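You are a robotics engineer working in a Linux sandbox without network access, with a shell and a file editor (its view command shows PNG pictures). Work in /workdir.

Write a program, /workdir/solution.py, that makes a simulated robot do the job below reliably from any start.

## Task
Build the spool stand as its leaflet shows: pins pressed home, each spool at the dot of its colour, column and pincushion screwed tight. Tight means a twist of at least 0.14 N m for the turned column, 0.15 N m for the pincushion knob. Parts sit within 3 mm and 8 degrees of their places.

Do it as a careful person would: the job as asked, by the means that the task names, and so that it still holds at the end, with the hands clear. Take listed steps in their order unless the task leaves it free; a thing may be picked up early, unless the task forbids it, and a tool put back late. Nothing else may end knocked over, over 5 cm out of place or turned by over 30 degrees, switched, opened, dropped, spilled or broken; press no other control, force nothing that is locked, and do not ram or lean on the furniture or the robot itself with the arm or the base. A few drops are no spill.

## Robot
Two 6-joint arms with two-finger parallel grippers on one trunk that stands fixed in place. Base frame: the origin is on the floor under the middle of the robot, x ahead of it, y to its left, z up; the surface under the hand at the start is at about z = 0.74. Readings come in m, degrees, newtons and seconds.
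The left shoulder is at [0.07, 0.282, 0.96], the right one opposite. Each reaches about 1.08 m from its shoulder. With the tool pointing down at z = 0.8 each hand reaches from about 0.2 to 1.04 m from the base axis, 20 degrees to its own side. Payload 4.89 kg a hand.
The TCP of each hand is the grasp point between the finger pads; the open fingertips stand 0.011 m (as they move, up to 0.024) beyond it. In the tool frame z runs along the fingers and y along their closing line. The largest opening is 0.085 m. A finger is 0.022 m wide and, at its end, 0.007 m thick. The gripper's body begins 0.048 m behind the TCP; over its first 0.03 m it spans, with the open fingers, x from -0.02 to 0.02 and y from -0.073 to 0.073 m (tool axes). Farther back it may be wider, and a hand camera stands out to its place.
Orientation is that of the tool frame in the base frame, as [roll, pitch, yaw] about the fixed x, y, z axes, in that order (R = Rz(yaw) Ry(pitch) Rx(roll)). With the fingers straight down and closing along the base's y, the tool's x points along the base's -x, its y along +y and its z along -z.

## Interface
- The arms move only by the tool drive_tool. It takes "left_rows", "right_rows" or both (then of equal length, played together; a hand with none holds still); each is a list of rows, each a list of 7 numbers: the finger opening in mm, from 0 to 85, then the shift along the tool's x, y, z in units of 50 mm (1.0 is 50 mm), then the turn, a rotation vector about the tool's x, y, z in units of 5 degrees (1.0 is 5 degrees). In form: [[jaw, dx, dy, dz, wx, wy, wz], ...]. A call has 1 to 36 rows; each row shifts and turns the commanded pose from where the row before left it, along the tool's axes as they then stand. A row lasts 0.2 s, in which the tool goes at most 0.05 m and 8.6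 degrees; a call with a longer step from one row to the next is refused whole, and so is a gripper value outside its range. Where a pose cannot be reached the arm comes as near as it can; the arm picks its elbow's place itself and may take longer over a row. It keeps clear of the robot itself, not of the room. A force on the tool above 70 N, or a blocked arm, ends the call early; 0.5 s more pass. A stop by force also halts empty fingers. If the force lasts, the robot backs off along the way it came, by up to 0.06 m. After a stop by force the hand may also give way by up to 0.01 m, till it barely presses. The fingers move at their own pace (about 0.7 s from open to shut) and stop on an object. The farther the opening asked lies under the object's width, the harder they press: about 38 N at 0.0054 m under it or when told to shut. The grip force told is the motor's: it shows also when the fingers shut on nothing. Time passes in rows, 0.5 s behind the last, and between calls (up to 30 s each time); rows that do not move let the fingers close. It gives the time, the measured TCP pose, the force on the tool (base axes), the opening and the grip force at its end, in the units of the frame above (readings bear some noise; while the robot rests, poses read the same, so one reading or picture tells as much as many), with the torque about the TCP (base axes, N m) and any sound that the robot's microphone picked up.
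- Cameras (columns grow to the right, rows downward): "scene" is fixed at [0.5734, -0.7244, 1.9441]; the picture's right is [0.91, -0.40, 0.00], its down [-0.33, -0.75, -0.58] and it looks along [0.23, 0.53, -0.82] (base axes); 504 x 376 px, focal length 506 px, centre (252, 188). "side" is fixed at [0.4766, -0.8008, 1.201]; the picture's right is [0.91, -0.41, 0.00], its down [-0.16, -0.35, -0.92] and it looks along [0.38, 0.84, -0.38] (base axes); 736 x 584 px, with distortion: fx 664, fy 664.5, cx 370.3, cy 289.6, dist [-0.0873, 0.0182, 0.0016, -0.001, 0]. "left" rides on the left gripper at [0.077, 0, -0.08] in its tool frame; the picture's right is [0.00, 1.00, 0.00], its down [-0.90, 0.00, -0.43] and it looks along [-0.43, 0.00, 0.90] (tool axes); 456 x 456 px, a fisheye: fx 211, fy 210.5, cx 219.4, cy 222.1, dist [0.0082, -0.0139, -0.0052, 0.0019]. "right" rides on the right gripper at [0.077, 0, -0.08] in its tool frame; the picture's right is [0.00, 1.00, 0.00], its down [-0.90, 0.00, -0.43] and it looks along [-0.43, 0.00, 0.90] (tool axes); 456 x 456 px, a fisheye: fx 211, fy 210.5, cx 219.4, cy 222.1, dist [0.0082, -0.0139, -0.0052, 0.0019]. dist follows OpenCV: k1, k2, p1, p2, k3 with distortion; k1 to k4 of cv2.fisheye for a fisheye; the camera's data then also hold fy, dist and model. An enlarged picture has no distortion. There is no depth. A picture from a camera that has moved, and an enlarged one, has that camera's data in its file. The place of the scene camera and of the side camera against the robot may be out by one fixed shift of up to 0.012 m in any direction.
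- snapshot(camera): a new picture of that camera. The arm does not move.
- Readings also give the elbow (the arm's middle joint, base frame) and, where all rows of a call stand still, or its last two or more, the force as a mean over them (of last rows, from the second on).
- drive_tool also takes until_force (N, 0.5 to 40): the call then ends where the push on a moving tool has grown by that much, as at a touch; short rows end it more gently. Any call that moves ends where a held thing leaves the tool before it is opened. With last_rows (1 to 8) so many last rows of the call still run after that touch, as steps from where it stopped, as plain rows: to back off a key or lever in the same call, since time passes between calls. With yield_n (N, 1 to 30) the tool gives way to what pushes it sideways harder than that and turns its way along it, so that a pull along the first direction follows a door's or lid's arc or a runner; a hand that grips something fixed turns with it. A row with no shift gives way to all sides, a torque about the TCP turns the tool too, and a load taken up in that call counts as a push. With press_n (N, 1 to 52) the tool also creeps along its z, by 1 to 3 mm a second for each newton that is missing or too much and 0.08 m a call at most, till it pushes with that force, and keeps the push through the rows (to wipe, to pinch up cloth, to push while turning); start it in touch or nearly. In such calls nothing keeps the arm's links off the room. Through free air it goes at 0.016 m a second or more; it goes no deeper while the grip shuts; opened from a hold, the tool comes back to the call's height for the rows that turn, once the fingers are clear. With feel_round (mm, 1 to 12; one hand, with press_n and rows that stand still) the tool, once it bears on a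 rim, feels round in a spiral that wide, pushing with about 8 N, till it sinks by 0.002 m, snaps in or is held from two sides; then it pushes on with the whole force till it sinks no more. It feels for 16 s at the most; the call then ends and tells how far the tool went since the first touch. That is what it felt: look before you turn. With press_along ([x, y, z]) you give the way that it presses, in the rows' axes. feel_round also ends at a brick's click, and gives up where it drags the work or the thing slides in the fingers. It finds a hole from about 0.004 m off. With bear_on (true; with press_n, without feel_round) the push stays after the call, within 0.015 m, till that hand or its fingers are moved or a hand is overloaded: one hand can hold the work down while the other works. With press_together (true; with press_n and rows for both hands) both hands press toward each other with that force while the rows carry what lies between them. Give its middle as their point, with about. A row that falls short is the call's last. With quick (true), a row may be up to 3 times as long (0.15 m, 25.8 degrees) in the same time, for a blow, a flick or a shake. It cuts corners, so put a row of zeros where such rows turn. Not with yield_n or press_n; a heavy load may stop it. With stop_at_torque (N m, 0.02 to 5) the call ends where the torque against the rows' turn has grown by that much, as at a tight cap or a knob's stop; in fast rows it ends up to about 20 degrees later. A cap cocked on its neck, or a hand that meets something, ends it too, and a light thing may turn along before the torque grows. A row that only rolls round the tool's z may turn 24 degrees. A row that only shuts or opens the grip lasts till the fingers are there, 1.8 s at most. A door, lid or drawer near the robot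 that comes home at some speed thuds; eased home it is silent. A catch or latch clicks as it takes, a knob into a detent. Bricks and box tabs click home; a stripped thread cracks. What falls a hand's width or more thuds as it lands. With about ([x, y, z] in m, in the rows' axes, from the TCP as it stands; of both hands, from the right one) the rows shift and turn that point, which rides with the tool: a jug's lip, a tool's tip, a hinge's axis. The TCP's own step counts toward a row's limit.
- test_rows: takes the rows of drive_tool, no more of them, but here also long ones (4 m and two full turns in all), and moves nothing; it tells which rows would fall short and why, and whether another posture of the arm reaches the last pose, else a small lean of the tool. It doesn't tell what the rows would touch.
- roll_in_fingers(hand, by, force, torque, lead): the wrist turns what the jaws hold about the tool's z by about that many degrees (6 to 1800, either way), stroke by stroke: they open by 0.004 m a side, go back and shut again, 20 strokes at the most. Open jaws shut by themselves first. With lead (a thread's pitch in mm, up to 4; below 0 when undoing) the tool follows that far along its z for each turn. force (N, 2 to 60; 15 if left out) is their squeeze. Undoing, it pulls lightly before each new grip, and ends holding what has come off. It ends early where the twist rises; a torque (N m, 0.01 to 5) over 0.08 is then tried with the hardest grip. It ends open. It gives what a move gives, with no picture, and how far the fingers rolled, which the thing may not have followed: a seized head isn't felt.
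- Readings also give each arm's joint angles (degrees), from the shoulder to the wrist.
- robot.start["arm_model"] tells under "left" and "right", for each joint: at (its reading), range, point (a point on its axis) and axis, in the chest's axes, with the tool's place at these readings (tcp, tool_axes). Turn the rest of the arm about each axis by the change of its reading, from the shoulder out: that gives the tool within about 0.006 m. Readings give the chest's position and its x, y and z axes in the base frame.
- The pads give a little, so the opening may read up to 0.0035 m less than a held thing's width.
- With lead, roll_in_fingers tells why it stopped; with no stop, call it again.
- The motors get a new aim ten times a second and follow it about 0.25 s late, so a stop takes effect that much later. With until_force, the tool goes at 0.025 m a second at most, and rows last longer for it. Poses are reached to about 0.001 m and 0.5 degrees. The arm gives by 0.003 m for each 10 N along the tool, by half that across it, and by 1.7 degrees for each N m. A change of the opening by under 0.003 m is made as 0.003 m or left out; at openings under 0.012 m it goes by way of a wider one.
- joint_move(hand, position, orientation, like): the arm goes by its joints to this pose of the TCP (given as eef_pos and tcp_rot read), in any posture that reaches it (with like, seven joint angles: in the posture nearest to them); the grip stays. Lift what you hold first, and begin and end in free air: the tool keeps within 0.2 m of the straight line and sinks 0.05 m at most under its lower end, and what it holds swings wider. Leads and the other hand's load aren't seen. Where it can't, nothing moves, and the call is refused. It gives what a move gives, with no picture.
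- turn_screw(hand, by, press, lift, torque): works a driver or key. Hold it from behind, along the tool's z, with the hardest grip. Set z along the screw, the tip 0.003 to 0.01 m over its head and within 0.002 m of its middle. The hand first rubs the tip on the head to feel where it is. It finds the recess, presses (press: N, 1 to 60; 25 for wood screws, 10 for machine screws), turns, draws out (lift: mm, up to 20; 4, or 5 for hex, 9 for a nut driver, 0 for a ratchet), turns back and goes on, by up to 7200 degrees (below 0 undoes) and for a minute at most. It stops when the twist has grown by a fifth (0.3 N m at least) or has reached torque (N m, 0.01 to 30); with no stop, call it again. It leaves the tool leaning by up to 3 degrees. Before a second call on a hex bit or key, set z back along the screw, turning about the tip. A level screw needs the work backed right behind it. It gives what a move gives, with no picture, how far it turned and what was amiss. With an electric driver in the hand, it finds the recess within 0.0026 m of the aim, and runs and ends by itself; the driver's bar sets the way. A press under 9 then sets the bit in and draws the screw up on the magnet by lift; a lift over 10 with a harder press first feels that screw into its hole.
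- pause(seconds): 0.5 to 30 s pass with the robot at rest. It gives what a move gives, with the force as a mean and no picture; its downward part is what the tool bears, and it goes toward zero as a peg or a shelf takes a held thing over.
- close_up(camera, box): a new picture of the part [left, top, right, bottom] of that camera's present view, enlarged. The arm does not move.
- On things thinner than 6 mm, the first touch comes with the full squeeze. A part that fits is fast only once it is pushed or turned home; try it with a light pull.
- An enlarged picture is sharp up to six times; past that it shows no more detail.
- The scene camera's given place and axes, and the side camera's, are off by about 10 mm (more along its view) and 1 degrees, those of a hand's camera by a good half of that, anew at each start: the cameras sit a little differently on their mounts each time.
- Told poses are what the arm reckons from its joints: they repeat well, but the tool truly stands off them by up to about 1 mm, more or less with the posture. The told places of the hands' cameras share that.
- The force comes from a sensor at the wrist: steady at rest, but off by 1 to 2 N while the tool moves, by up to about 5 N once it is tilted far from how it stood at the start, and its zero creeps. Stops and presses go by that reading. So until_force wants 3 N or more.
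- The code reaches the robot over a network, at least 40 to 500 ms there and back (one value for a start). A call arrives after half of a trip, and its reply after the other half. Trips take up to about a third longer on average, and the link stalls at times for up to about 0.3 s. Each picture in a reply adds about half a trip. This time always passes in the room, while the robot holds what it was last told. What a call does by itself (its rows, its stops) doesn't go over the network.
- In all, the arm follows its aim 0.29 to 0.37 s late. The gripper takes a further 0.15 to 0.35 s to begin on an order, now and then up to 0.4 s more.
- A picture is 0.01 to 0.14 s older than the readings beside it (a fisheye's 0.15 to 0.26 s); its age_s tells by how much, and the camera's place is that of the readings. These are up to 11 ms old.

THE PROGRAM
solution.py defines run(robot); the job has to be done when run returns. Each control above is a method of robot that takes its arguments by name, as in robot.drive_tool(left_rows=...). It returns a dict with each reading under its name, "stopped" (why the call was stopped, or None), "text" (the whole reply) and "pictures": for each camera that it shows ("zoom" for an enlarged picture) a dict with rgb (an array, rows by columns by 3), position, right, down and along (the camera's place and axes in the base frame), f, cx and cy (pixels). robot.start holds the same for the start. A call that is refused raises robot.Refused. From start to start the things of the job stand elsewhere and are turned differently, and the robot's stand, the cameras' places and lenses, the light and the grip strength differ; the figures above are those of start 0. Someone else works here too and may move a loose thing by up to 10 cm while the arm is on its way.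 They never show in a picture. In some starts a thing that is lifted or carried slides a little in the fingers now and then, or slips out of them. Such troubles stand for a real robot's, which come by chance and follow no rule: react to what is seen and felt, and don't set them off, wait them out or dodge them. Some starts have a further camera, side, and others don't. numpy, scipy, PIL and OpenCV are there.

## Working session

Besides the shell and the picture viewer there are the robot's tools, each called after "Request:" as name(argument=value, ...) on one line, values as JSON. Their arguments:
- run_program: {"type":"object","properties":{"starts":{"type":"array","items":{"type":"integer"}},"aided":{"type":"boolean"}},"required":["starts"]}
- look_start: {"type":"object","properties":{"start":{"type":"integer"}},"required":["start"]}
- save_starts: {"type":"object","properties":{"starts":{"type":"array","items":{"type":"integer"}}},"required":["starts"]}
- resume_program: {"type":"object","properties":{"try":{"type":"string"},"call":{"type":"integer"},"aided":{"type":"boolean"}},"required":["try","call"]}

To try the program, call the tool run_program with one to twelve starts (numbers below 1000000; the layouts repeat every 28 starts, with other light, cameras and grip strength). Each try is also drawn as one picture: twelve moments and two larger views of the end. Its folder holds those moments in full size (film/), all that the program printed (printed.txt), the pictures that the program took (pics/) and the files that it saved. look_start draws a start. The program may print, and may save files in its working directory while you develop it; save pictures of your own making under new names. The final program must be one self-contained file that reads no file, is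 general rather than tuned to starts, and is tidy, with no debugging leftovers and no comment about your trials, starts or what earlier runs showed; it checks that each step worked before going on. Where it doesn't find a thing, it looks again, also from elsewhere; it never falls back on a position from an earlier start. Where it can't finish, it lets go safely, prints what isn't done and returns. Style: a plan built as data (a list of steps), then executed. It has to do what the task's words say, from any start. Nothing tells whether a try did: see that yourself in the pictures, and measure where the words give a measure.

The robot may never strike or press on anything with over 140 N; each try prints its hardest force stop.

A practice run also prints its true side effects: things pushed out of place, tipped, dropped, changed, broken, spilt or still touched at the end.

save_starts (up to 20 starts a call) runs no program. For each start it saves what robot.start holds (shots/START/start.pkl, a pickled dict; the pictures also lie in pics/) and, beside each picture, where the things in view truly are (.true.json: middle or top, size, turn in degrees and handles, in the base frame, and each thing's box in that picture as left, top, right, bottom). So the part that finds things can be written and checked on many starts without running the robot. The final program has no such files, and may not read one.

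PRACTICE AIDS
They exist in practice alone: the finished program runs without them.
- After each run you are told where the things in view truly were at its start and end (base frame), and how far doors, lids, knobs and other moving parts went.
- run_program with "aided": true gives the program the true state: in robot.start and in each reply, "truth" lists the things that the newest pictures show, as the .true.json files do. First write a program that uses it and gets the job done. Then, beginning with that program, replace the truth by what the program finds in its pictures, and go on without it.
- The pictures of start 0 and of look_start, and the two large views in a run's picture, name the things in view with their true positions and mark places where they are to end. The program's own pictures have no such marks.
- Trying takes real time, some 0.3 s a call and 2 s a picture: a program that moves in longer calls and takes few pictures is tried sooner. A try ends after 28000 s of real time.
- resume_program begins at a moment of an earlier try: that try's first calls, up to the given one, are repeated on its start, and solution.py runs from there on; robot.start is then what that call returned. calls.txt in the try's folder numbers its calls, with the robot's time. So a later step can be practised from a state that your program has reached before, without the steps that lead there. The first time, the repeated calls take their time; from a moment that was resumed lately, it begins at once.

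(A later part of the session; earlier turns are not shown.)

```bash
cd /workdir && cat src/p3_hand.py src/p4_bench.py
```

```text
# ---------------------------------------------------------------- room to move

def box_corners(boxes):
    picks = np.array(list(itertools.product((0, 1), repeat=3)))
    return boxes[:, picks, np.arange(3)].reshape(-1, 3)


def clearance(tool, boxes, cloud, floor=TABLE, links=()):
    """The least distance of boxes in the tool frame, and of the arm's links, from a cloud and a floor."""
    least = carry(tool, box_corners(boxes))[:, 2].min() - floor
    local = carry(inverse(tool), cloud)
    local = local[((local > boxes.min((0, 1)) - 30 * MM) & (local < boxes.max((0, 1)) + 30 * MM)).all(axis=1)]
    if len(local):
        outside = np.maximum(np.maximum(boxes[:, :1] - local, local - boxes[:, 1:]), 0)
        least = min(least, math.sqrt((outside ** 2).sum(axis=-1).min()))
    for start, end, radius in links:
        lowest = min(start[2], end[2]) - radius - 10 * MM
        least = min(least, lowest - TABLE)
        near = cloud[cloud[:, 2] > lowest - 30 * MM] - start
        if len(near):
            link = end - start
            nearest = np.clip(near @ link / (link @ link), 0, 1)[:, None] * link
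            least = min(least, np.linalg.norm(near - nearest, axis=1).min() - radius - 10 * MM)
    return least


def ladder(side, tool):
    """Postures that rise from this pose, straight up as far as the arm reaches."""
    rungs = [joints_for(side, tool, spare=0)]
    if rungs[0] is None:
        raise Trouble("a pose is out of reach")
    for _ in range(7):
        higher = joints_for(side, raised(arm_at(side, rungs[-1])[0], 40 * MM))
        rungs.append(rungs[-1] - np.array([0, 0.05, 0.05, 0, 0, 0]) if higher is None else higher)
    return rungs


def sweep(side, first, last, step):
    """The arm on its way between two postures, at most a step and 8 degrees at a time."""
    count = 1
    while True:
        arms = [arm_at(side, joints) for joints in np.linspace(first, last, count + 1)]
        longest = max(max(distance(a, b) / step, np.linalg.norm(rotation_between(a, b)) / (8 * DEG))
                      for (a, _), (b, _) in zip(arms, arms[1:]))
        if longest <= 1 and np.abs(last - first).max() <= count * 12 * DEG:
            return arms[1:]
        count = max(count + 1, math.ceil(count * longest))


def route(side, start, goal, boxes, cloud):
    """Poses that lead up from the start, across above everything, and down to the goal."""
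    up, down = ladder(side, start), ladder(side, goal)
    pairs = sorted(itertools.product(range(len(up)), range(len(down))), key=sum)
    for margin, (i, j) in itertools.product((18 * MM, 4 * MM), pairs):
        across = [arm_at(side, up[i])] + sweep(side, up[i], down[j], 20 * MM)
        if all(clearance(tool, boxes, cloud, TABLE + 65 * MM, links) > margin for tool, links in across):
            legs = [up[:i + 1], [up[i], down[j]], down[j::-1]]
            poses = []
            for leg in (leg for leg in legs if len(leg) > 1):
                poses += [tool for a, b in zip(leg, leg[1:]) for tool, _ in sweep(side, a, b, 45 * MM)]
                poses.append(poses[-1])
            return poses[:-2] + [goal]
    raise Trouble("no free way for the arm")


# ---------------------------------------------------------------- the hands

GIVE = 0.42 * MM


class Hand:
    """One arm with its gripper and camera.

    pose is the tool's measured pose and aim the commanded one, from which the rows count.
    """

    def __init__(self, robot, name, side):
        self.robot, self.name, self.side = robot, name, side
        self.height_error, self.lens_error, self.table_colour = 0.0, np.eye(4), None
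        self.force_zero, self.torque_zero = np.zeros(3), np.zeros(3)
        self.read(robot.start)
        self.aim, self.arrivals, self.opening = self.pose, 0, WIDEST
        self.fisheye = robot.start["pictures"][name]
        self.mount = inverse(self.pose) @ camera_pose(self.fisheye)
        self.load, self.grasp, self.parked = None, None, False

    def read(self, reply):
        axes = Rotation.from_euler("xyz", reply[f"{self.name}_tcp_rot"], degrees=True).as_matrix()
        self.pose = raised(frame(axes, reply[f"{self.name}_eef_pos"]), self.height_error)
        self.force = reply[f"{self.name}_ft_force"] - self.force_zero
        self.torque = reply[f"{self.name}_ft_torque"] - self.torque_zero
        self.gap = reply[f"{self.name}_finger_gap"]
        self.roll = self.side * reply[f"{self.name}_joint angles"][6] * DEG
        self.heard = str(reply.get("heard") or "")

    def drive(self, poses, rest=2, free=True, **options):
        """Plays one row for each pose and rests; returns why the robot stopped, or None."""
        poses = [self.aim] + list(poses)
        poses += poses[-1:] * rest
        rows = [[round(float(value), 6) for value in (self.opening / MM, *((inverse(a) @ b)[:3, 3] / (50 * MM)),
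                                                      *(rotation_between(a, b) / (5 * DEG)))]
                for a, b in zip(poses, poses[1:])]
        for first in range(0, len(rows), 36):
            try:
                reply = self.robot.drive_tool(**{f"{self.name}_rows": rows[first:first + 36]}, **options)
            except self.robot.Refused as refusal:
                raise Trouble(f"the robot refused a move: {refusal}") from refusal
            self.read(reply)
            self.aim = self.pose if reply["stopped"] else poses[min(first + 36, len(rows))]
            self.mind_load(reply["stopped"] or "")
            if reply["stopped"]:
                self.arrivals = 0
                return reply["stopped"]
        if free:
            self.arrivals = 1 if distance(self.aim, self.pose) > 2 * MM else min(self.arrivals + 1, 5)
            self.aim = blend(self.aim, self.pose, 1 / self.arrivals)
        return None

    def mind_load(self, stopped):
        if self.load and self.opening == 0 and ("left the tool" in stopped or self.gap < 0.5 * self.grasp.width):
            lost, self.load = self.load, None
            lost.put(None)
            raise Trouble(f"the {lost.name} slipped out of the fingers")

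    def line(self, goal, step=30 * MM, **options):
        angle = np.linalg.norm(rotation_between(self.aim, goal))
        count = max(1, math.ceil(max(distance(self.aim, goal) / step, angle / (8 * DEG))))
        return self.drive([blend(self.aim, goal, (k + 1) / count) for k in range(count)], **options)

    def go(self, goal, **options):
        """A straight move that nothing may stop."""
        stopped = self.line(goal, **options)
        if stopped:
            raise Trouble(f"the {self.name} hand was stopped: {stopped}")

    def travel(self, goal, cloud):
        boxes = gripper_boxes(max(self.gap, self.opening))
        if self.load:
            points = carry(self.load.seat, self.load.shape.cloud)
            boxes = np.concatenate([boxes, [[points.min(axis=0), points.max(axis=0)]]])
        stopped = self.drive(route(self.side, self.aim, goal, boxes, cloud))
        if stopped or distance(self.pose, goal) > 8 * MM:
            raise Trouble(f"the {self.name} hand did not arrive: {stopped}")

    def set_opening(self, opening):
        self.opening = min(opening, WIDEST)
        self.drive([], rest=1, free=False)

    def tare(self):
        """Takes what the wrist feels in free air as its zero."""
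        self.drive([], rest=3, free=False)
        self.force_zero, self.torque_zero = self.force_zero + self.force, self.torque_zero + self.torque
        self.force, self.torque = np.zeros(3), np.zeros(3)

    def press(self, force, poses=(), rest=8, **options):
        """Pushes straight down with this force while the rows play; returns why it stopped, or None."""
        stopped = self.drive(poses, rest, free=False, press_n=float(max(1.0, force + self.force_zero[2])),
                             press_along=[float(value) for value in -self.aim[2, :3]], **options)
        self.aim, self.arrivals = self.pose, 0
        return stopped

    def ease(self):
        """Takes the push off what the hand presses on."""
        for _ in range(3):
            if self.force[2] < 2.0:
                break
            self.drive([raised(self.aim, min(self.force[2], 25) * GIVE)], free=False)
            self.aim, self.arrivals = self.pose, 0

    def picture(self, low, high):
        """An enlarged picture of the rays between two corners, given as slopes in the camera's axes."""
        (left, top), (right, bottom), (u, v) = low, high, (np.array(low) + high) / 2
        window = np.array([[left, v], [u, top], [right, v], [u, bottom]])
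        pixels = (unit(window) * np.arctan(np.linalg.norm(window, axis=1, keepdims=True)) * self.fisheye["f"]
                  + [self.fisheye["cx"], self.fisheye["cy"]])
        box = np.clip(pixels[np.arange(4), [0, 1, 0, 1]], 0, len(self.fisheye["rgb"]))
        try:
            return self.robot.close_up(camera=self.name, box=[round(value) for value in box])["pictures"]["zoom"]
        except self.robot.Refused as refusal:
            raise Trouble(f"the robot refused a picture: {refusal}") from refusal

    def look(self, middle, radius):
        """A view of a ball round a point."""
        local = carry(inverse(self.pose @ self.mount @ self.lens_error), middle)
        half = radius * np.linalg.norm(local) / local[2] ** 2
        return View(self.picture(local[:2] / local[2] - half, local[:2] / local[2] + half), self)

    def panorama(self):
        """A wide view of all that lies before the fingers."""
        centres = [np.array(centre) for centre in itertools.product((-0.54, 0.0, 0.54), (-0.52, 0.0))]
        return View(stitched([self.picture(centre - 0.33, centre + 0.33) for centre in centres]), self)

    def camera_at(self, eye, axes):
        """The tool's pose with these axes that puts the camera at the eye."""
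        return frame(axes[:3, :3], np.array(eye) - axes[:3, :3] @ self.mount[:3, 3])


# ---------------------------------------------------------------- knowing where things are

THINGS = {
    "leaflet": LEAFLET, "base": BASE, "rack": RACK, "column": COLUMN, "deck": DECK,
    **{f"pin {number}": PIN for number in range(1, 6)},
    **{f"{colour} spool": shape for colour, shape in SPOOLS.items()},
    "knob": KNOB, "bobbin 1": BOBBIN, "bobbin 2": BOBBIN, "thimble": THIMBLE}
LANDMARKS = ("leaflet", "base", "rack", "column")
# The flat tops on which a part that has slipped may come to lie.
LEDGES = {BASE: 24 * MM, DECK: 7.8 * MM, RACK: 26 * MM}

# Where the left camera stands for a survey, and the tool's tilt; the right one stands opposite.
VIEWPOINTS = [((0.38, 0.26, 1.22), -25 * DEG), ((0.64, 0.26, 1.16), 0.0), ((0.78, 0.20, 1.16), -6 * DEG)]
PARKING = np.array([0.42, 0.40, 1.10])
SURE, LIKELY = 0.5, 0.38


def grid(xs, ys, zs):
    return np.array(list(itertools.product(xs, ys, zs)))


class Bench:
    """The hands and the things, and the looking that keeps their places true."""

    def __init__(self, robot):
        self.hands = [Hand(robot, "left", 1), Hand(robot, "right", -1)]
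        self.things = {name: Thing(name, shape) for name, shape in THINGS.items()}
        for pin, slot in zip((thing for thing in self.things.values() if thing.shape is PIN), RACK_SLOTS):
            pin.host, pin.seat = self.things["rack"], slot

    def others(self, *things):
        return [other for other in self.things.values() if other.pose is not None and other not in things]

    def with_riders(self, thing):
        return [thing] + [other for other in self.things.values() if other.rides_on(thing)]

    def seat_of(self, step):
        return step.seat if step.host is None else self.things[step.host].pose @ step.seat

    def cloud(self, *things):
        """Points on everything but these things and the hands' loads, and on the walls that may stand beside them."""
        known = self.others(*things, *(hand.load for hand in self.hands))
        sides = [other.pose[1, 3] for other in self.others()] + [-0.44, 0.44]
        walls = grid(np.arange(0.2, 1.3, 0.05), (min(sides) - 0.22, max(sides) + 0.22), np.arange(TABLE, 1.5, 0.05))
        return np.concatenate([walls] + [carry(other.pose, other.shape.cloud) for other in known])

    def park(self, hand):
        if not hand.parked:
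            hand.travel(shift(*PARKING * [1, hand.side, 1]) @ hand_axes(math.pi, 0), self.cloud())
            hand.parked = True

    def fly(self, hand, goal):
        """Brings a hand to a pose above the things, with the other hand out of its way."""
        self.park(next(other for other in self.hands if other is not hand))
        hand.parked = False
        hand.travel(goal, self.cloud())

    def fit(self, view, thing, spread, reach, pivot=None):
        """Corrects a thing's pose, with all that is fast on it, by a view; returns how well it then fits."""
        group = [part for part in self.with_riders(thing) if part is thing or part.fast]
        motion, share = refine(
            view, [body for part in group for body in bodies_of(part.shape.solids, part.pose)],
            [body for other in self.others(*group) for body in other.bodies()],
            shift(*thing.middle) if pivot is None else pivot, spread, max(4.0, reach / view.pixel_size(thing.middle)))
        if share > SURE:
            thing.put(motion @ thing.pose, thing.host)
        return share

    def recognise(self, views, thing, anew):
        """A loose thing in wide views: near its last place, on the table, or on something that it fell on."""
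        group = self.with_riders(thing)
        if any(part.fast for part in group) and max(self.fit(view, thing, ON_TABLE / 3, 4 * MM) for view in views) > SURE:
            return 1.0, thing.pose
        others, found = self.others(*group), [(0.0, None)]
        if thing.pose is not None and not anew:
            found += [settle(view, view.covered(others), thing, thing.pose, 20 * MM, others) for view in views]
        if max(score for score, _ in found) < SURE:
            cell = 0.1 if thing.shape.extent < 0.05 else 0.15
            spots = grid(np.arange(0.45, 1.26, cell), np.arange(-0.65, 0.66, cell), [TABLE])
            found.append(search(views, thing, others, spots, 0.55 * cell))
        for ledge in [other for other in others if other.shape in LEDGES and thing.pose is None and not anew]:
            if max(score for score, _ in found) < SURE:
                found.append(search(views, thing, [other for other in others if other is not ledge and (
                    other.pose[2, 3] + other.shape.height > ledge.pose[2, 3] + LEDGES[ledge.shape]
                    or not ledge.rides_on(other))], [carry(ledge.pose, UP * LEDGES[ledge.shape])], ledge.shape.radius))
        return max(found, key=lambda entry: entry[0])

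    def free_slots(self, pin):
        taken = [other.seat for other in self.others(pin) if other.host is self.things["rack"]]
        return [slot for slot in RACK_SLOTS if all(distance(slot, seat) > 20 * MM for seat in taken)]

    def survey(self, names=THINGS, anew=False):
        """Finds the things on the table, from further viewpoints while any is in doubt."""
        scores = {self.things[name]: 0.0 for name in names if self.things[name].host is None}
        for eye, tilt in VIEWPOINTS:
            views = []
            for hand in self.hands:
                self.fly(hand, hand.camera_at(np.array(eye) * [1, hand.side, 1], hand_axes(math.pi, tilt)))
                if not hand.load and hand.opening < WIDEST:
                    hand.set_opening(WIDEST)
                views.append(hand.panorama())
                if hand.table_colour is None:
                    hand.table_colour = views[-1].median(grid(np.arange(0.58, 1, 0.015), np.arange(-0.4, 0.4, 0.025), [TABLE]))
            for thing in [thing for thing, score in scores.items() if score < SURE]:
                score, pose = self.recognise(views, thing, anew)
                if score > max(LIKELY, scores[thing]):
                    scores[thing] = score
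                    thing.put(pose)
            if min(scores.values()) >= SURE:
                break
        for thing, score in scores.items():
            if score < LIKELY:
                thing.put(None)

    def calibration_poses(self, hand, count=6):
        """Poses from which a hand's camera faces the base in ways as different as the arm allows."""
        target, cloud, options = self.things["base"].middle, self.cloud(), []
        for lean, side, azimuth in itertools.product((0, 20, 40), (-25, 0, 25), range(0, 360, 20)):
            axes = turn(x=side * DEG, y=-lean * DEG) @ hand_axes(azimuth * DEG, 0)
            sight = (axes @ hand.mount)[:3, 2]
            tool = hand.camera_at(target - 0.27 * sight, axes)
            joints = joints_for(hand.side, tool, spare=15 * MM)
            if joints is not None and sight[2] < -0.7 and clearance(
                    tool, gripper_boxes(WIDEST), cloud, TABLE + 50 * MM, arm_at(hand.side, joints)[1]) > 40 * MM:
                options.append((joints[5], tool))
        if len(options) < count:
            raise Trouble(f"the {hand.name} camera cannot get round the base")
        chosen = [min(options, key=lambda option: option[0])]
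        while len(chosen) < count:
            chosen.append(max(options, key=lambda option: min(
                np.linalg.norm(rotation_between(option[1], tool)) for _, tool in chosen)))
        return [tool for _, tool in sorted(chosen, key=lambda option: option[0])]

    def calibrate(self, hand):
        """Finds how a hand's camera sits on its mount, from views of the base's dots."""
        base, sightings = self.things["base"], []
        dots = np.array([solid.place[:3, 3] + UP * solid.z[-1] for solid in BASE.solids[2:]])
        for tool in self.calibration_poses(hand):
            self.fly(hand, tool)
            view = hand.look(base.middle, 0.115)
            score, pose = settle(view, view.covered([]), base, base.pose, 25 * MM, [])
            motion, share = refine(view, bodies_of(BASE.solids, pose), [], pose, np.array([6 * MM] * 3 + [2 * DEG] * 3))
            if min(score, share) > SURE:
                sightings.append((view, motion @ pose))
        if len(sightings) < 4:
            raise Trouble(f"the {hand.name} camera did not see the base well")
        spread = np.array([6 * MM] * 3 + [0.6 * DEG] * 3 + [1 * MM, 30 * MM, 30 * MM, 20 * DEG])

        def unpack(values):
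            error = values * spread
            return (shift(*error[:3]) @ turn(*error[3:6]), error[6],
                    shift(*base.pose[:2, 3] + error[7:9], TABLE) @ turn(z=heading(sightings[0][1][:, 0]) + error[9]))

        def misses(values):
            lens, height, pose = unpack(values)
            return np.concatenate([values] + [
                (view.project(carry(pose, dots), raised(view.told, height) @ lens)
                 - view.project(carry(seen, dots))).ravel() for view, seen in sightings])

        lens, height, pose = unpack(least_squares(misses, np.zeros(len(spread)), loss="soft_l1", f_scale=1.5).x)
        hand.pose, hand.aim = (raised(tool, height - hand.height_error) for tool in (hand.pose, hand.aim))
        hand.lens_error, hand.height_error = lens, height
        base.put(pose)
```

```bash
cd /workdir && cat src/p5_job.py
```

```text
# ---------------------------------------------------------------- the plan

@dataclass
class Step:
    """A part is to be joined to a host at a seat; lead_in is how far above the seat they first meet."""
    part: str
    joint: str
    host: str = None
    seat: np.ndarray = None
    lead_in: float = 0.0


PLAN = [
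    Step("base", "slide"),
    Step("column", "screw", "base", around(0, 0, 24), 13 * MM),
    *[Step(f"pin {number}", "press", "base", around(53.9, degrees, 10), 14 * MM)
      for number, degrees in enumerate(DOT_DEGREES.values(), 1)],
    *[Step(f"{colour} spool", "rest", "base", around(53.9, degrees, 24), 56 * MM)
      for colour, degrees in DOT_DEGREES.items()],
    Step("deck", "rest", "base", around(0, 0, 140), 35.5 * MM),
    Step("knob", "screw", "base", around(0, 0, 165.8), 10 * MM),
    Step("bobbin 1", "rest", "deck", around(43, 120, 7.8), 15 * MM),
    Step("bobbin 2", "rest", "deck", around(43, 240, 7.8), 15 * MM),
    Step("thimble", "rest", "deck", around(43, 0, 7.8), 16 * MM)]


# ---------------------------------------------------------------- choosing grasps

# Where a standing part is held (mm): its width there, the height, and how much lower the fingers may reach.
GRIPS = {BASE: (7.9, 33, 5.5), COLUMN: (31.6, 112, 13.2), PIN: (5.9, 54, 14), DECK: (30, 19, 6.5),
         KNOB: (47.7, 12, 5.5), BOBBIN: (20.6, 6.5, 4.7), THIMBLE: (18.2, 10, 7),
         **{shape: (31.9, 44, 14) for shape in SPOOLS.values()}}
TWO_ENDED = (PIN, BOBBIN, *SPOOLS.values())
# The most that the tool may tilt (degrees) for each kind of joint.
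STEEPEST = {"slide": 30, "screw": 0, "press": 45, "rest": 30, "stand": 60}
HOVER = 70 * MM


@dataclass
class Grasp:
    """A way to hold a thing.

    tool is the tool's pose in the thing's frame, and slant its angle (degrees) to the thing's axis;
    pinch is the point between the pads in the tool's frame.
    """
    tool: np.ndarray
    slant: float
    pinch: np.ndarray
    width: float
    opening: float


@dataclass
class Move:
    """A hand takes a thing that rests in a pose, and brings it to a step's seat."""
    hand: Hand
    thing: Thing
    pose: np.ndarray
    grasp: Grasp
    step: Step


def opening_for(shape):
    return max(GRIPS[shape][0] + 14, 24) * MM


def tipped(pose):
    """By how many degrees a thing's axis leans from upright."""
    return round(math.degrees(math.acos(np.clip(pose[2, 2], -1, 1))))


def tilt_for(slant, pose):
    """The tool's tilt in the room (degrees) when it holds a thing at a slant to the thing's axis."""
    return slant - math.copysign(tipped(pose), slant)


def spins_for(slant, pose):
    """Groups of like turns (degrees) about a thing's axis from which the tool can come at it."""
    if abs(pose[2, 2]) > 0.9:
        return [range(0, 360, 15)]
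    return [[(0 if slant > 0 else 180) + roll] for roll in (0, -12, 12, -24, 24)]


def holds(shape, pose):
    """Where a thing in this pose can be held: (width, height on its axis, reach below that, opening)."""
    if tipped(pose) <= 25:
        yield *np.array(GRIPS[shape]) * MM, opening_for(shape)
        return
    body, clear = shape.solids[0], carry(pose, shape.middle)[2] - carry(pose, shape.cloud)[:, 2].min()
    for height in [shape.middle[2]] + [shape.height - PAD_HALF_WIDTH] * (shape is PIN):
        width = 2 * np.interp(height + np.linspace(-1, 1, 23) * PAD_HALF_WIDTH, body.z, body.r).max()
        yield width, height, min(clear, height, 16 * MM) - 1.2 * MM, max(width + 11 * MM, 17 * MM)


def grasps(shape, pose):
    """The ways to hold a thing that rests in this pose, each with the spins that the thing itself allows."""
    slants = [slant for slant in range(-180, 181, 15) if abs(tilt_for(slant, pose)) <= 60]
    for (width, height, depth, opening), slant in itertools.product(holds(shape, pose), slants):
        axes = hand_axes(0, slant * DEG)
        for spins in spins_for(slant, pose):
            x, y, z = (pose @ turn(z=spins[0] * DEG) @ axes)[2, :3]
            across, below = -7.5 * MM * x, depth - (opening / 2 + 7 * MM) * abs(y)
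            pinch = np.array([across, 0, fingertip(width) - (PAD_HALF_WIDTH * abs(x) + across * x - below) / z])
            tool = shift(z=height) @ axes @ shift(*-pinch)
            if below > min(3 * MM, 0.9 * depth):
                yield Grasp(tool, slant, pinch, width, opening), [spin for spin in spins if clearance(
                    turn(z=spin * DEG) @ tool, gripper_boxes(opening), shape.cloud, -1.0) > 2.5 * MM]


def awkwardness(hand, tool, boxes, cloud, floor, rise):
    """How ill a pose and the way straight up from it suit a hand; infinite where they don't."""
    lowest = carry(tool, box_corners(boxes))[:, 2].reshape(-1, 8).min(axis=1) - floor
    postures = [joints_for(hand.side, raised(tool, height)) for height in (0, rise / 5, rise / 2, rise)]
    if lowest.min() < 1 * MM or lowest[8:].min() < 8 * MM or any(joints is None for joints in postures):
        return math.inf
    room = 14 * MM
    for joints in postures:
        pose, links = arm_at(hand.side, joints)
        room = min(room, clearance(pose, boxes, cloud, 0.0, links))
        if room < 4 * MM:
            return math.inf
    stretch = max(0.0, 35 * DEG - (postures[-1][2] - postures[-1][1])) / (15 * DEG)
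    tilt = math.acos(min(1.0, -tool[2, 2])) + 2 * abs(tool[2, 1]) * (floor < TABLE + 2 * MM)
    return (14 * MM - room) / (2.5 * MM) + abs(postures[0][5]) / (120 * DEG) + stretch + tilt / (20 * DEG)


def plan_move(bench, thing, steps):
    """The best way to take a thing and bring it to the first of the steps that can be reached, or None."""
    shape, cloud = thing.shape, bench.cloud(*bench.with_riders(thing))

    def costs(hand, pose, grasp, opening, spins, rise):
        floor = carry(pose, shape.cloud)[:, 2].min()
        above, boxes = cloud[cloud[:, 2] > floor + 1 * MM], gripper_boxes(opening)
        found = {spin: awkwardness(hand, pose @ turn(z=spin * DEG) @ grasp.tool, boxes, above, floor, rise)
                 for spin in spins}
        return {spin: cost for spin, cost in found.items() if cost < math.inf}

    if isinstance(thing.host, Hand):
        takes = [(thing.host, thing.pose, replace(thing.host.grasp, tool=inverse(thing.seat)), {0: 0.0})]
    else:
        flipped = thing.pose @ shift(z=shape.height) @ turn(x=math.pi)
        takes = [(hand, pose, grasp, costs(hand, pose, grasp, grasp.opening, spins, HOVER))
                 for pose in [thing.pose] + [flipped] * (shape in TWO_ENDED and tipped(thing.pose) > 25)
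                 for grasp, spins in grasps(shape, pose) for hand in bench.hands]
    for step in steps:
        target, moves = bench.seat_of(step), []
        keyed = shape.keyed and step.joint != "stand"
        for hand, pose, grasp, taking in takes:
            if taking and abs(tilt_for(grasp.slant, target)) <= STEEPEST[step.joint]:
                spins = taking if keyed else itertools.chain(*spins_for(grasp.slant, target))
                for last, cost in costs(hand, target, grasp, opening_for(shape), spins, step.lead_in + HOVER).items():
                    first = last if keyed else min(taking, key=taking.get)
                    moves.append((taking[first] + cost + hand.parked, Move(
                        hand, thing, pose, replace(grasp, tool=turn(z=first * DEG) @ grasp.tool),
                        replace(step, seat=step.seat @ turn(z=(last - first) * DEG)))))
        if moves:
            return min(moves, key=lambda entry: entry[0])[1]
    return None


def from_segment(points, start, end):
    """How far points lie from a straight way, as seen from above."""
    offsets, way = points[:, :2] - start[:2], (end - start)[:2]
    return np.linalg.norm(offsets - np.clip(offsets @ way / (way @ way + 1e-9), 0, 1)[:, None] * way, axis=1)


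def beyond_reach(point):
    """How far a point lies outside the part of the table where both hands work at ease."""
    return max(0.0, *(np.linalg.norm((point - shoulder(side))[:2]) - 0.8 for side in (1, -1)))


def resting_places(bench, thing, lane=None):
    """Steps that set a thing down in the open near the robot: standing, or else lying with its top end forward."""
    if thing.shape is PIN:
        return [Step(thing.name, "stand", "rack", slot, 20 * MM) for slot in bench.free_slots(thing)]
    taken, steps = cKDTree(bench.cloud(thing)[:, :2]), []
    for lying in (False, True)[:1 + (tipped(thing.pose) > 25)]:
        options = []
        for spot in grid(np.arange(0.61, 0.86, 0.03), np.arange(-0.39, 0.4, 0.03), [TABLE]):
            forward = heading(shoulder(math.copysign(1, spot[1])) - spot)
            pose = shift(*spot) @ turn(z=forward) @ thing.shape.rests[lying][0]
            points = carry(pose, thing.shape.cloud[::7])
            room = min(taken.query(points[:, :2])[0].min(), 70 * MM)
            if lane:
                room = min(room, from_segment(points, *lane).min() - BASE.radius)
            way = np.linalg.norm((spot - thing.middle)[:2])
            if room > 22 * MM and way > 30 * MM and points[:, 0].min() > 0.55:
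                options.append((0.04 * way + 0.4 * beyond_reach(spot) - room, pose))
        chosen = []
        for _, pose in sorted(options, key=lambda option: option[0]):
            if len(chosen) < 10 and all(distance(pose, other) > 50 * MM for other in chosen):
                chosen.append(pose)
        steps += [Step(thing.name, "stand", None, pose) for pose in chosen]
    return steps


def base_place(bench):
    """Where the base is to stand for both hands to work on it, and the things that are in its way there."""
    base = bench.things["base"]
    start = base.pose[:3, 3]
    clouds = {other: carry(other.pose, other.shape.cloud) for other in bench.others(*bench.with_riders(base))}
    options = [(25 * beyond_reach(start) - 0.6, start, [])]
    for spot in grid(np.arange(0.64, 0.82, 0.01), np.arange(-0.15, 0.16, 0.01), [TABLE]):
        blockers = [other for other, points in clouds.items() if from_segment(points, start, spot).min()
                    < min(BASE.radius + 14 * MM, from_segment(points, start, start).min() - 1 * MM)]
        if all(other.shape in GRIPS and other.host is None for other in blockers):
            options.append((25 * beyond_reach(spot) + 0.6 * len(blockers) + np.linalg.norm(spot - start), spot, blockers))
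    return min(options, key=lambda option: option[0])[1:]


# ---------------------------------------------------------------- doing it

ATTEMPTS = 6
TIGHT = 0.24
FAST_JOINTS = ("press", "screw")
# How far a part may be off in the fingers (tool axes) and on its seat, along and about each axis.
GRIPPED = np.array([1.5 * MM, 0.5 * MM, 0.05 * MM, 0.7 * DEG, 2 * DEG, 1.5 * DEG])
SLID = np.array([4 * MM, 0.5 * MM, 5 * MM, 0.7 * DEG, 8 * DEG, 1.5 * DEG])
ON_SEAT = np.array([0.7 * MM, 0.7 * MM, 1 * MM, 0.7 * DEG, 0.7 * DEG, 3 * DEG])


class Builder:
    """Carries out the steps of the plan."""

    def __init__(self, robot):
        self.bench, self.calibrated = Bench(robot), set()

    def prepare(self):
        """Leaves the hands empty and clear, the cameras calibrated and the things found."""
        bench = self.bench
        for hand in bench.hands:
            if not hand.load and hand.opening == 0:
                hand.set_opening(hand.gap + 20 * MM)
        waiting = [hand for hand in bench.hands if hand not in self.calibrated]
        if waiting:
            bench.survey(LANDMARKS, anew=True)
            self.found("base")
        for hand in waiting:
            bench.calibrate(hand)
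            self.calibrated.add(hand)
        bench.survey(anew=bool(waiting))
        self.empty_hands()

    def empty_hands(self):
        for hand in self.bench.hands:
            if hand.load:
                self.relocate(hand.load, resting_places(self.bench, hand.load))

    def found(self, name):
        thing = self.bench.things[name]
        if thing.pose is None:
            raise Trouble(f"the {name} is nowhere to be seen")
        return thing

    def perform(self, step):
        bench, thing = self.bench, self.bench.things[step.part]
        if step.joint == "slide":
            return self.slide(self.found(step.part))
        host = self.found(step.host)
        if thing.pose is None or thing.loose and distance(thing.pose, bench.seat_of(step)) < 5 * MM:
            thing.put(bench.seat_of(step), host)
        for _ in range(4):
            move = self.relocate(thing, [step] + (resting_places(bench, thing) if thing.loose else []))
            if move.step.joint == step.joint:
                return self.check(move.hand, step)
        raise Trouble(f"no grasp brings the {thing.name} to its place")

    def slide(self, base):
        """Draws the base over the table, by its stud, to where both hands reach it."""
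        bench = self.bench
        spot, blockers = base_place(bench)
        lane = base.pose[:3, 3], spot
        if np.array_equal(*lane):
            return
        for thing in blockers:
            self.relocate(thing, resting_places(bench, thing, lane))
        move = plan_move(bench, base, [Step("base", "slide", None, frame(base.pose[:3, :3], spot))])
        if move is None:
            raise Trouble("no grasp draws the base nearer")
        hand = move.hand
        self.take(move)
        try:
            hand.go(shift(*(spot - base.pose[:3, 3])[:2]) @ hand.aim, step=8 * MM)
        finally:
            if hand.load:
                self.release(hand, shift(*base.pose[:2, 3], TABLE) @ turn(z=heading(base.pose[:, 0])), None)
        self.sight(hand, base)
        if np.linalg.norm(base.pose[:3, 3] - spot) > 10 * MM:
            raise Trouble("the base did not come along")

    def relocate(self, thing, steps):
        """Brings a thing to the first of the steps that can be reached, and returns how it went there."""
        move = plan_move(self.bench, thing, steps)
        if move is None:
            raise Trouble(f"the {thing.name} cannot be taken and set down")
        hand, step = move.hand, move.step
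        begun = step.joint in FAST_JOINTS and not thing.loose
        if not hand.load:
            self.take(move)
        if not begun:
            self.enter(move)
        try:
            if step.joint in FAST_JOINTS:
                getattr(self, step.joint)(move)
        finally:
            if hand.load:
                height = 0.0 if step.joint == "stand" else max(0.0, self.left_to_go(move))
                self.release(hand, raised(self.bench.seat_of(step), height), self.bench.things.get(step.host))
        return move

    def sight(self, hand, thing):
        """Measures a thing that lies under a hand."""
        view = hand.look(thing.middle, 1.15 * thing.shape.extent + 15 * MM)
        reach = 3 * MM if thing.host else 14 * MM
        score, pose = settle(view, view.covered([]), thing, thing.pose, reach, self.bench.others(thing))
        if score < LIKELY:
            thing.put(None)
            raise Trouble(f"the {thing.name} is not where it was")
        thing.put(pose, thing.host)

    def sight_load(self, hand):
        """Measures how a thing sits in the fingers; returns whether it could."""
        thing, pinch = hand.load, hand.pose @ shift(*hand.grasp.pinch)
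        view = hand.look(thing.middle, 1.1 * thing.shape.extent + 8 * MM)
        return any(self.bench.fit(view, thing, spread, reach, pinch) > SURE
                   for spread, reach in ((GRIPPED, 2.5 * MM), (SLID, 7 * MM)))

    def sight_host(self, hand, host):
        """Measures what is built so far, which may have been pushed a little."""
        view = hand.look(host.middle, 1.15 * host.shape.extent + 10 * MM)
        if not any(self.bench.fit(view, host, ON_TABLE * share, reach) > SURE
                   for share, reach in ((0.5, 4 * MM), (1.5, 12 * MM))):
            raise Trouble(f"the {host.name} is not where it was")

    def take(self, move):
        hand, thing, grasp = move.hand, move.thing, move.grasp
        thing.put(move.pose, thing.host)
        hand.opening = grasp.opening
        self.bench.fly(hand, raised(thing.pose @ grasp.tool, HOVER))
        if thing.host:
            self.sight_host(hand, thing.host)
        self.sight(hand, thing)
        goal = thing.pose @ grasp.tool
        if distance(raised(goal, HOVER), hand.aim) > 1.5 * MM:
            hand.go(raised(goal, HOVER - 10 * MM))
        hand.tare()
        if hand.line(goal, step=5 * MM, until_force=5) and distance(hand.pose, goal) > 2.5 * MM:
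            hand.go(raised(hand.aim, 30 * MM))
            raise Trouble(f"the fingers touched something beside the {thing.name}")
        hand.set_opening(0.0)
        if not max(grasp.width - 4.5 * MM, 0.6 * grasp.width) < hand.gap < grasp.width + 3.5 * MM:
            hand.set_opening(grasp.opening)
            raise Trouble(f"the fingers missed the {thing.name}")
        hand.load, hand.grasp = thing, grasp
        thing.put(thing.pose, hand)
        thing.seat = shift(y=-carry(thing.seat @ grasp.tool, grasp.pinch)[1]) @ thing.seat
        if thing.shape is not BASE:
            self.sight_load(hand)

    def tool_for(self, move, height):
        """The tool's pose that holds the thing this high above its seat."""
        return raised(self.bench.seat_of(move.step) @ inverse(move.thing.seat), height)

    def left_to_go(self, move):
        return move.thing.pose[2, 3] - self.bench.seat_of(move.step)[2, 3]

    def enter(self, move):
        """Carries the thing over its seat and lowers it as far as it goes without force."""
        hand, thing, step = move.hand, move.thing, move.step
        hand.go(raised(hand.aim, 30 * MM), step=15 * MM)
        self.bench.fly(hand, self.tool_for(move, step.lead_in + 35 * MM))
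        entered = step.lead_in - 3.5 * MM if step.joint in FAST_JOINTS else 4 * MM
        for feeling in ({}, {}, {"feel_round": 3}, {"feel_round": 4}):
            if not self.sight_load(hand) and step.joint != "stand":
                raise Trouble(f"the {thing.name} does not sit in the fingers as it should")
            if step.host:
                self.sight_host(hand, self.bench.things[step.host])
            hand.go(self.tool_for(move, step.lead_in + 20 * MM), step=15 * MM)
            hand.tare()
            hand.line(self.tool_for(move, -3 * MM), step=3 * MM, until_force=4)
            for options, enough in (({}, entered - 3 * MM), (feeling, entered)) if step.host else ():
                if self.left_to_go(move) > enough:
                    hand.press(7, rest=min(6 + math.ceil(self.left_to_go(move) / (3 * MM)), 30), **options)
            if self.left_to_go(move) <= entered:
                return
            if self.left_to_go(move) > step.lead_in - 5 * MM:
                thing.put(raised(thing.pose, step.lead_in - self.left_to_go(move)), hand)
            hand.ease()
            hand.go(raised(hand.aim, step.lead_in + 35 * MM - self.left_to_go(move)), step=8 * MM)
        raise Trouble(f"the {thing.name} does not go in")

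    def press(self, move):
        """Pushes the thing home."""
        hand = move.hand
        for force in (16, 21):
            hand.press(force, rest=8)
            if "snap" in hand.heard or "click" in hand.heard:
                return
        if abs(self.left_to_go(move)) > 1.2 * MM:
            raise Trouble(f"the {move.thing.name} does not go home")

    def screw(self, move):
        """Turns the thing clockwise, stroke by stroke and bearing down, till it is tight."""
        hand, thing = move.hand, move.thing
        snug, turned = False, 0.0
        hand.press(10)
        while turned < 12 * 2 * math.pi:
            room = hand.roll + 160 * DEG
            if room < 45 * DEG:
                self.regrip(move)
                continue
            angles = np.arange(1, 3) * 2 * DEG if snug else np.arange(8 * DEG, room, 8 * DEG)
            axis = shift(*self.bench.seat_of(move.step)[:3, 3])
            poses = [hand.aim] * 2 + [axis @ turn(z=-angle) @ inverse(axis) @ hand.aim for angle in angles]
            turned += 30 * DEG if snug else angles[-1]
            if not snug:
                snug = bool(hand.press(10, poses, rest=0, stop_at_torque=0.08))
                continue
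            hand.press(8, poses, rest=4)
            snug = hand.torque[2] > 0.05
            if hand.torque[2] > TIGHT:
                if self.left_to_go(move) > 2.5 * MM:
                    raise Trouble(f"the {thing.name} binds on its thread")
                return
        raise Trouble(f"the {thing.name} does not get tight")

    def regrip(self, move):
        """Lets go of a thing on its thread, rolls the wrist back and takes hold again."""
        hand, thing, tool = move.hand, move.thing, move.grasp.tool
        hand.ease()
        height = self.left_to_go(move)
        hand.set_opening(move.grasp.opening)
        self.sight_host(hand, self.bench.things[move.step.host])
        pose = shift(*self.bench.seat_of(move.step)[:3, 3] + height * UP)
        pose = pose @ turn(z=heading(hand.pose[:, 0]) - heading(tool[:, 0]))
        back = 160 * DEG - hand.roll
        hand.drive([pose @ turn(z=angle) @ tool for angle in np.linspace(0, back, math.ceil(back / (22 * DEG)) + 1)])
        hand.tare()
        hand.set_opening(0.0)
        thing.put(pose @ turn(z=back), hand)

    def release(self, hand, pose, host):
        thing = hand.load
        hand.ease()
        thing.put(pose, host)
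        hand.load = None
        hand.set_opening(opening_for(thing.shape))
        hand.go(raised(hand.aim, HOVER), step=15 * MM)

    def check(self, hand, step):
        """Looks whether the part sits on its seat."""
        bench = self.bench
        thing, host = bench.things[step.part], bench.things[step.host]
        self.sight_host(hand, host)
        seat = bench.seat_of(step)
        thing.put(seat, host)
        view = hand.look(thing.middle, 1.1 * thing.shape.extent + 10 * MM)
        if bench.fit(view, thing, ON_SEAT, 4 * MM) <= SURE:
            thing.put(None)
            raise Trouble(f"the {thing.name} is not on its seat")
        off = distance(thing.pose, seat)
        turned = abs(wrapped(heading(thing.pose[:, 0]) - heading(seat[:, 0]))) * thing.shape.keyed
        if off > 3 * MM or turned > 5 * DEG:
            raise Trouble(f"the {thing.name} sits {off / MM:.1f} mm and {turned / DEG:.0f} degrees off")
        if not thing.shape.keyed:
            thing.put(seat, host)
        thing.fast = step.joint in FAST_JOINTS

    def attempt(self, step, fresh):
        for _ in range(ATTEMPTS):
            try:
                if not fresh:
                    self.prepare()
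                self.perform(step)
                return True
            except Trouble as trouble:
                print(f"{step.part}: {trouble}")
                fresh = False
        return False

    def withdraw(self):
        for action in [self.empty_hands] + [lambda hand=hand: self.bench.park(hand) for hand in self.bench.hands]:
            try:
                action()
            except Trouble as trouble:
                print(trouble)


def run(robot):
    builder = Builder(robot)
    for number, step in enumerate(PLAN):
        if not builder.attempt(step, fresh=number > 0):
            print("Not done:", ", ".join(rest.part for rest in PLAN[number:]))
            break
    else:
        print("The spool stand is built.")
    builder.withdraw()
```

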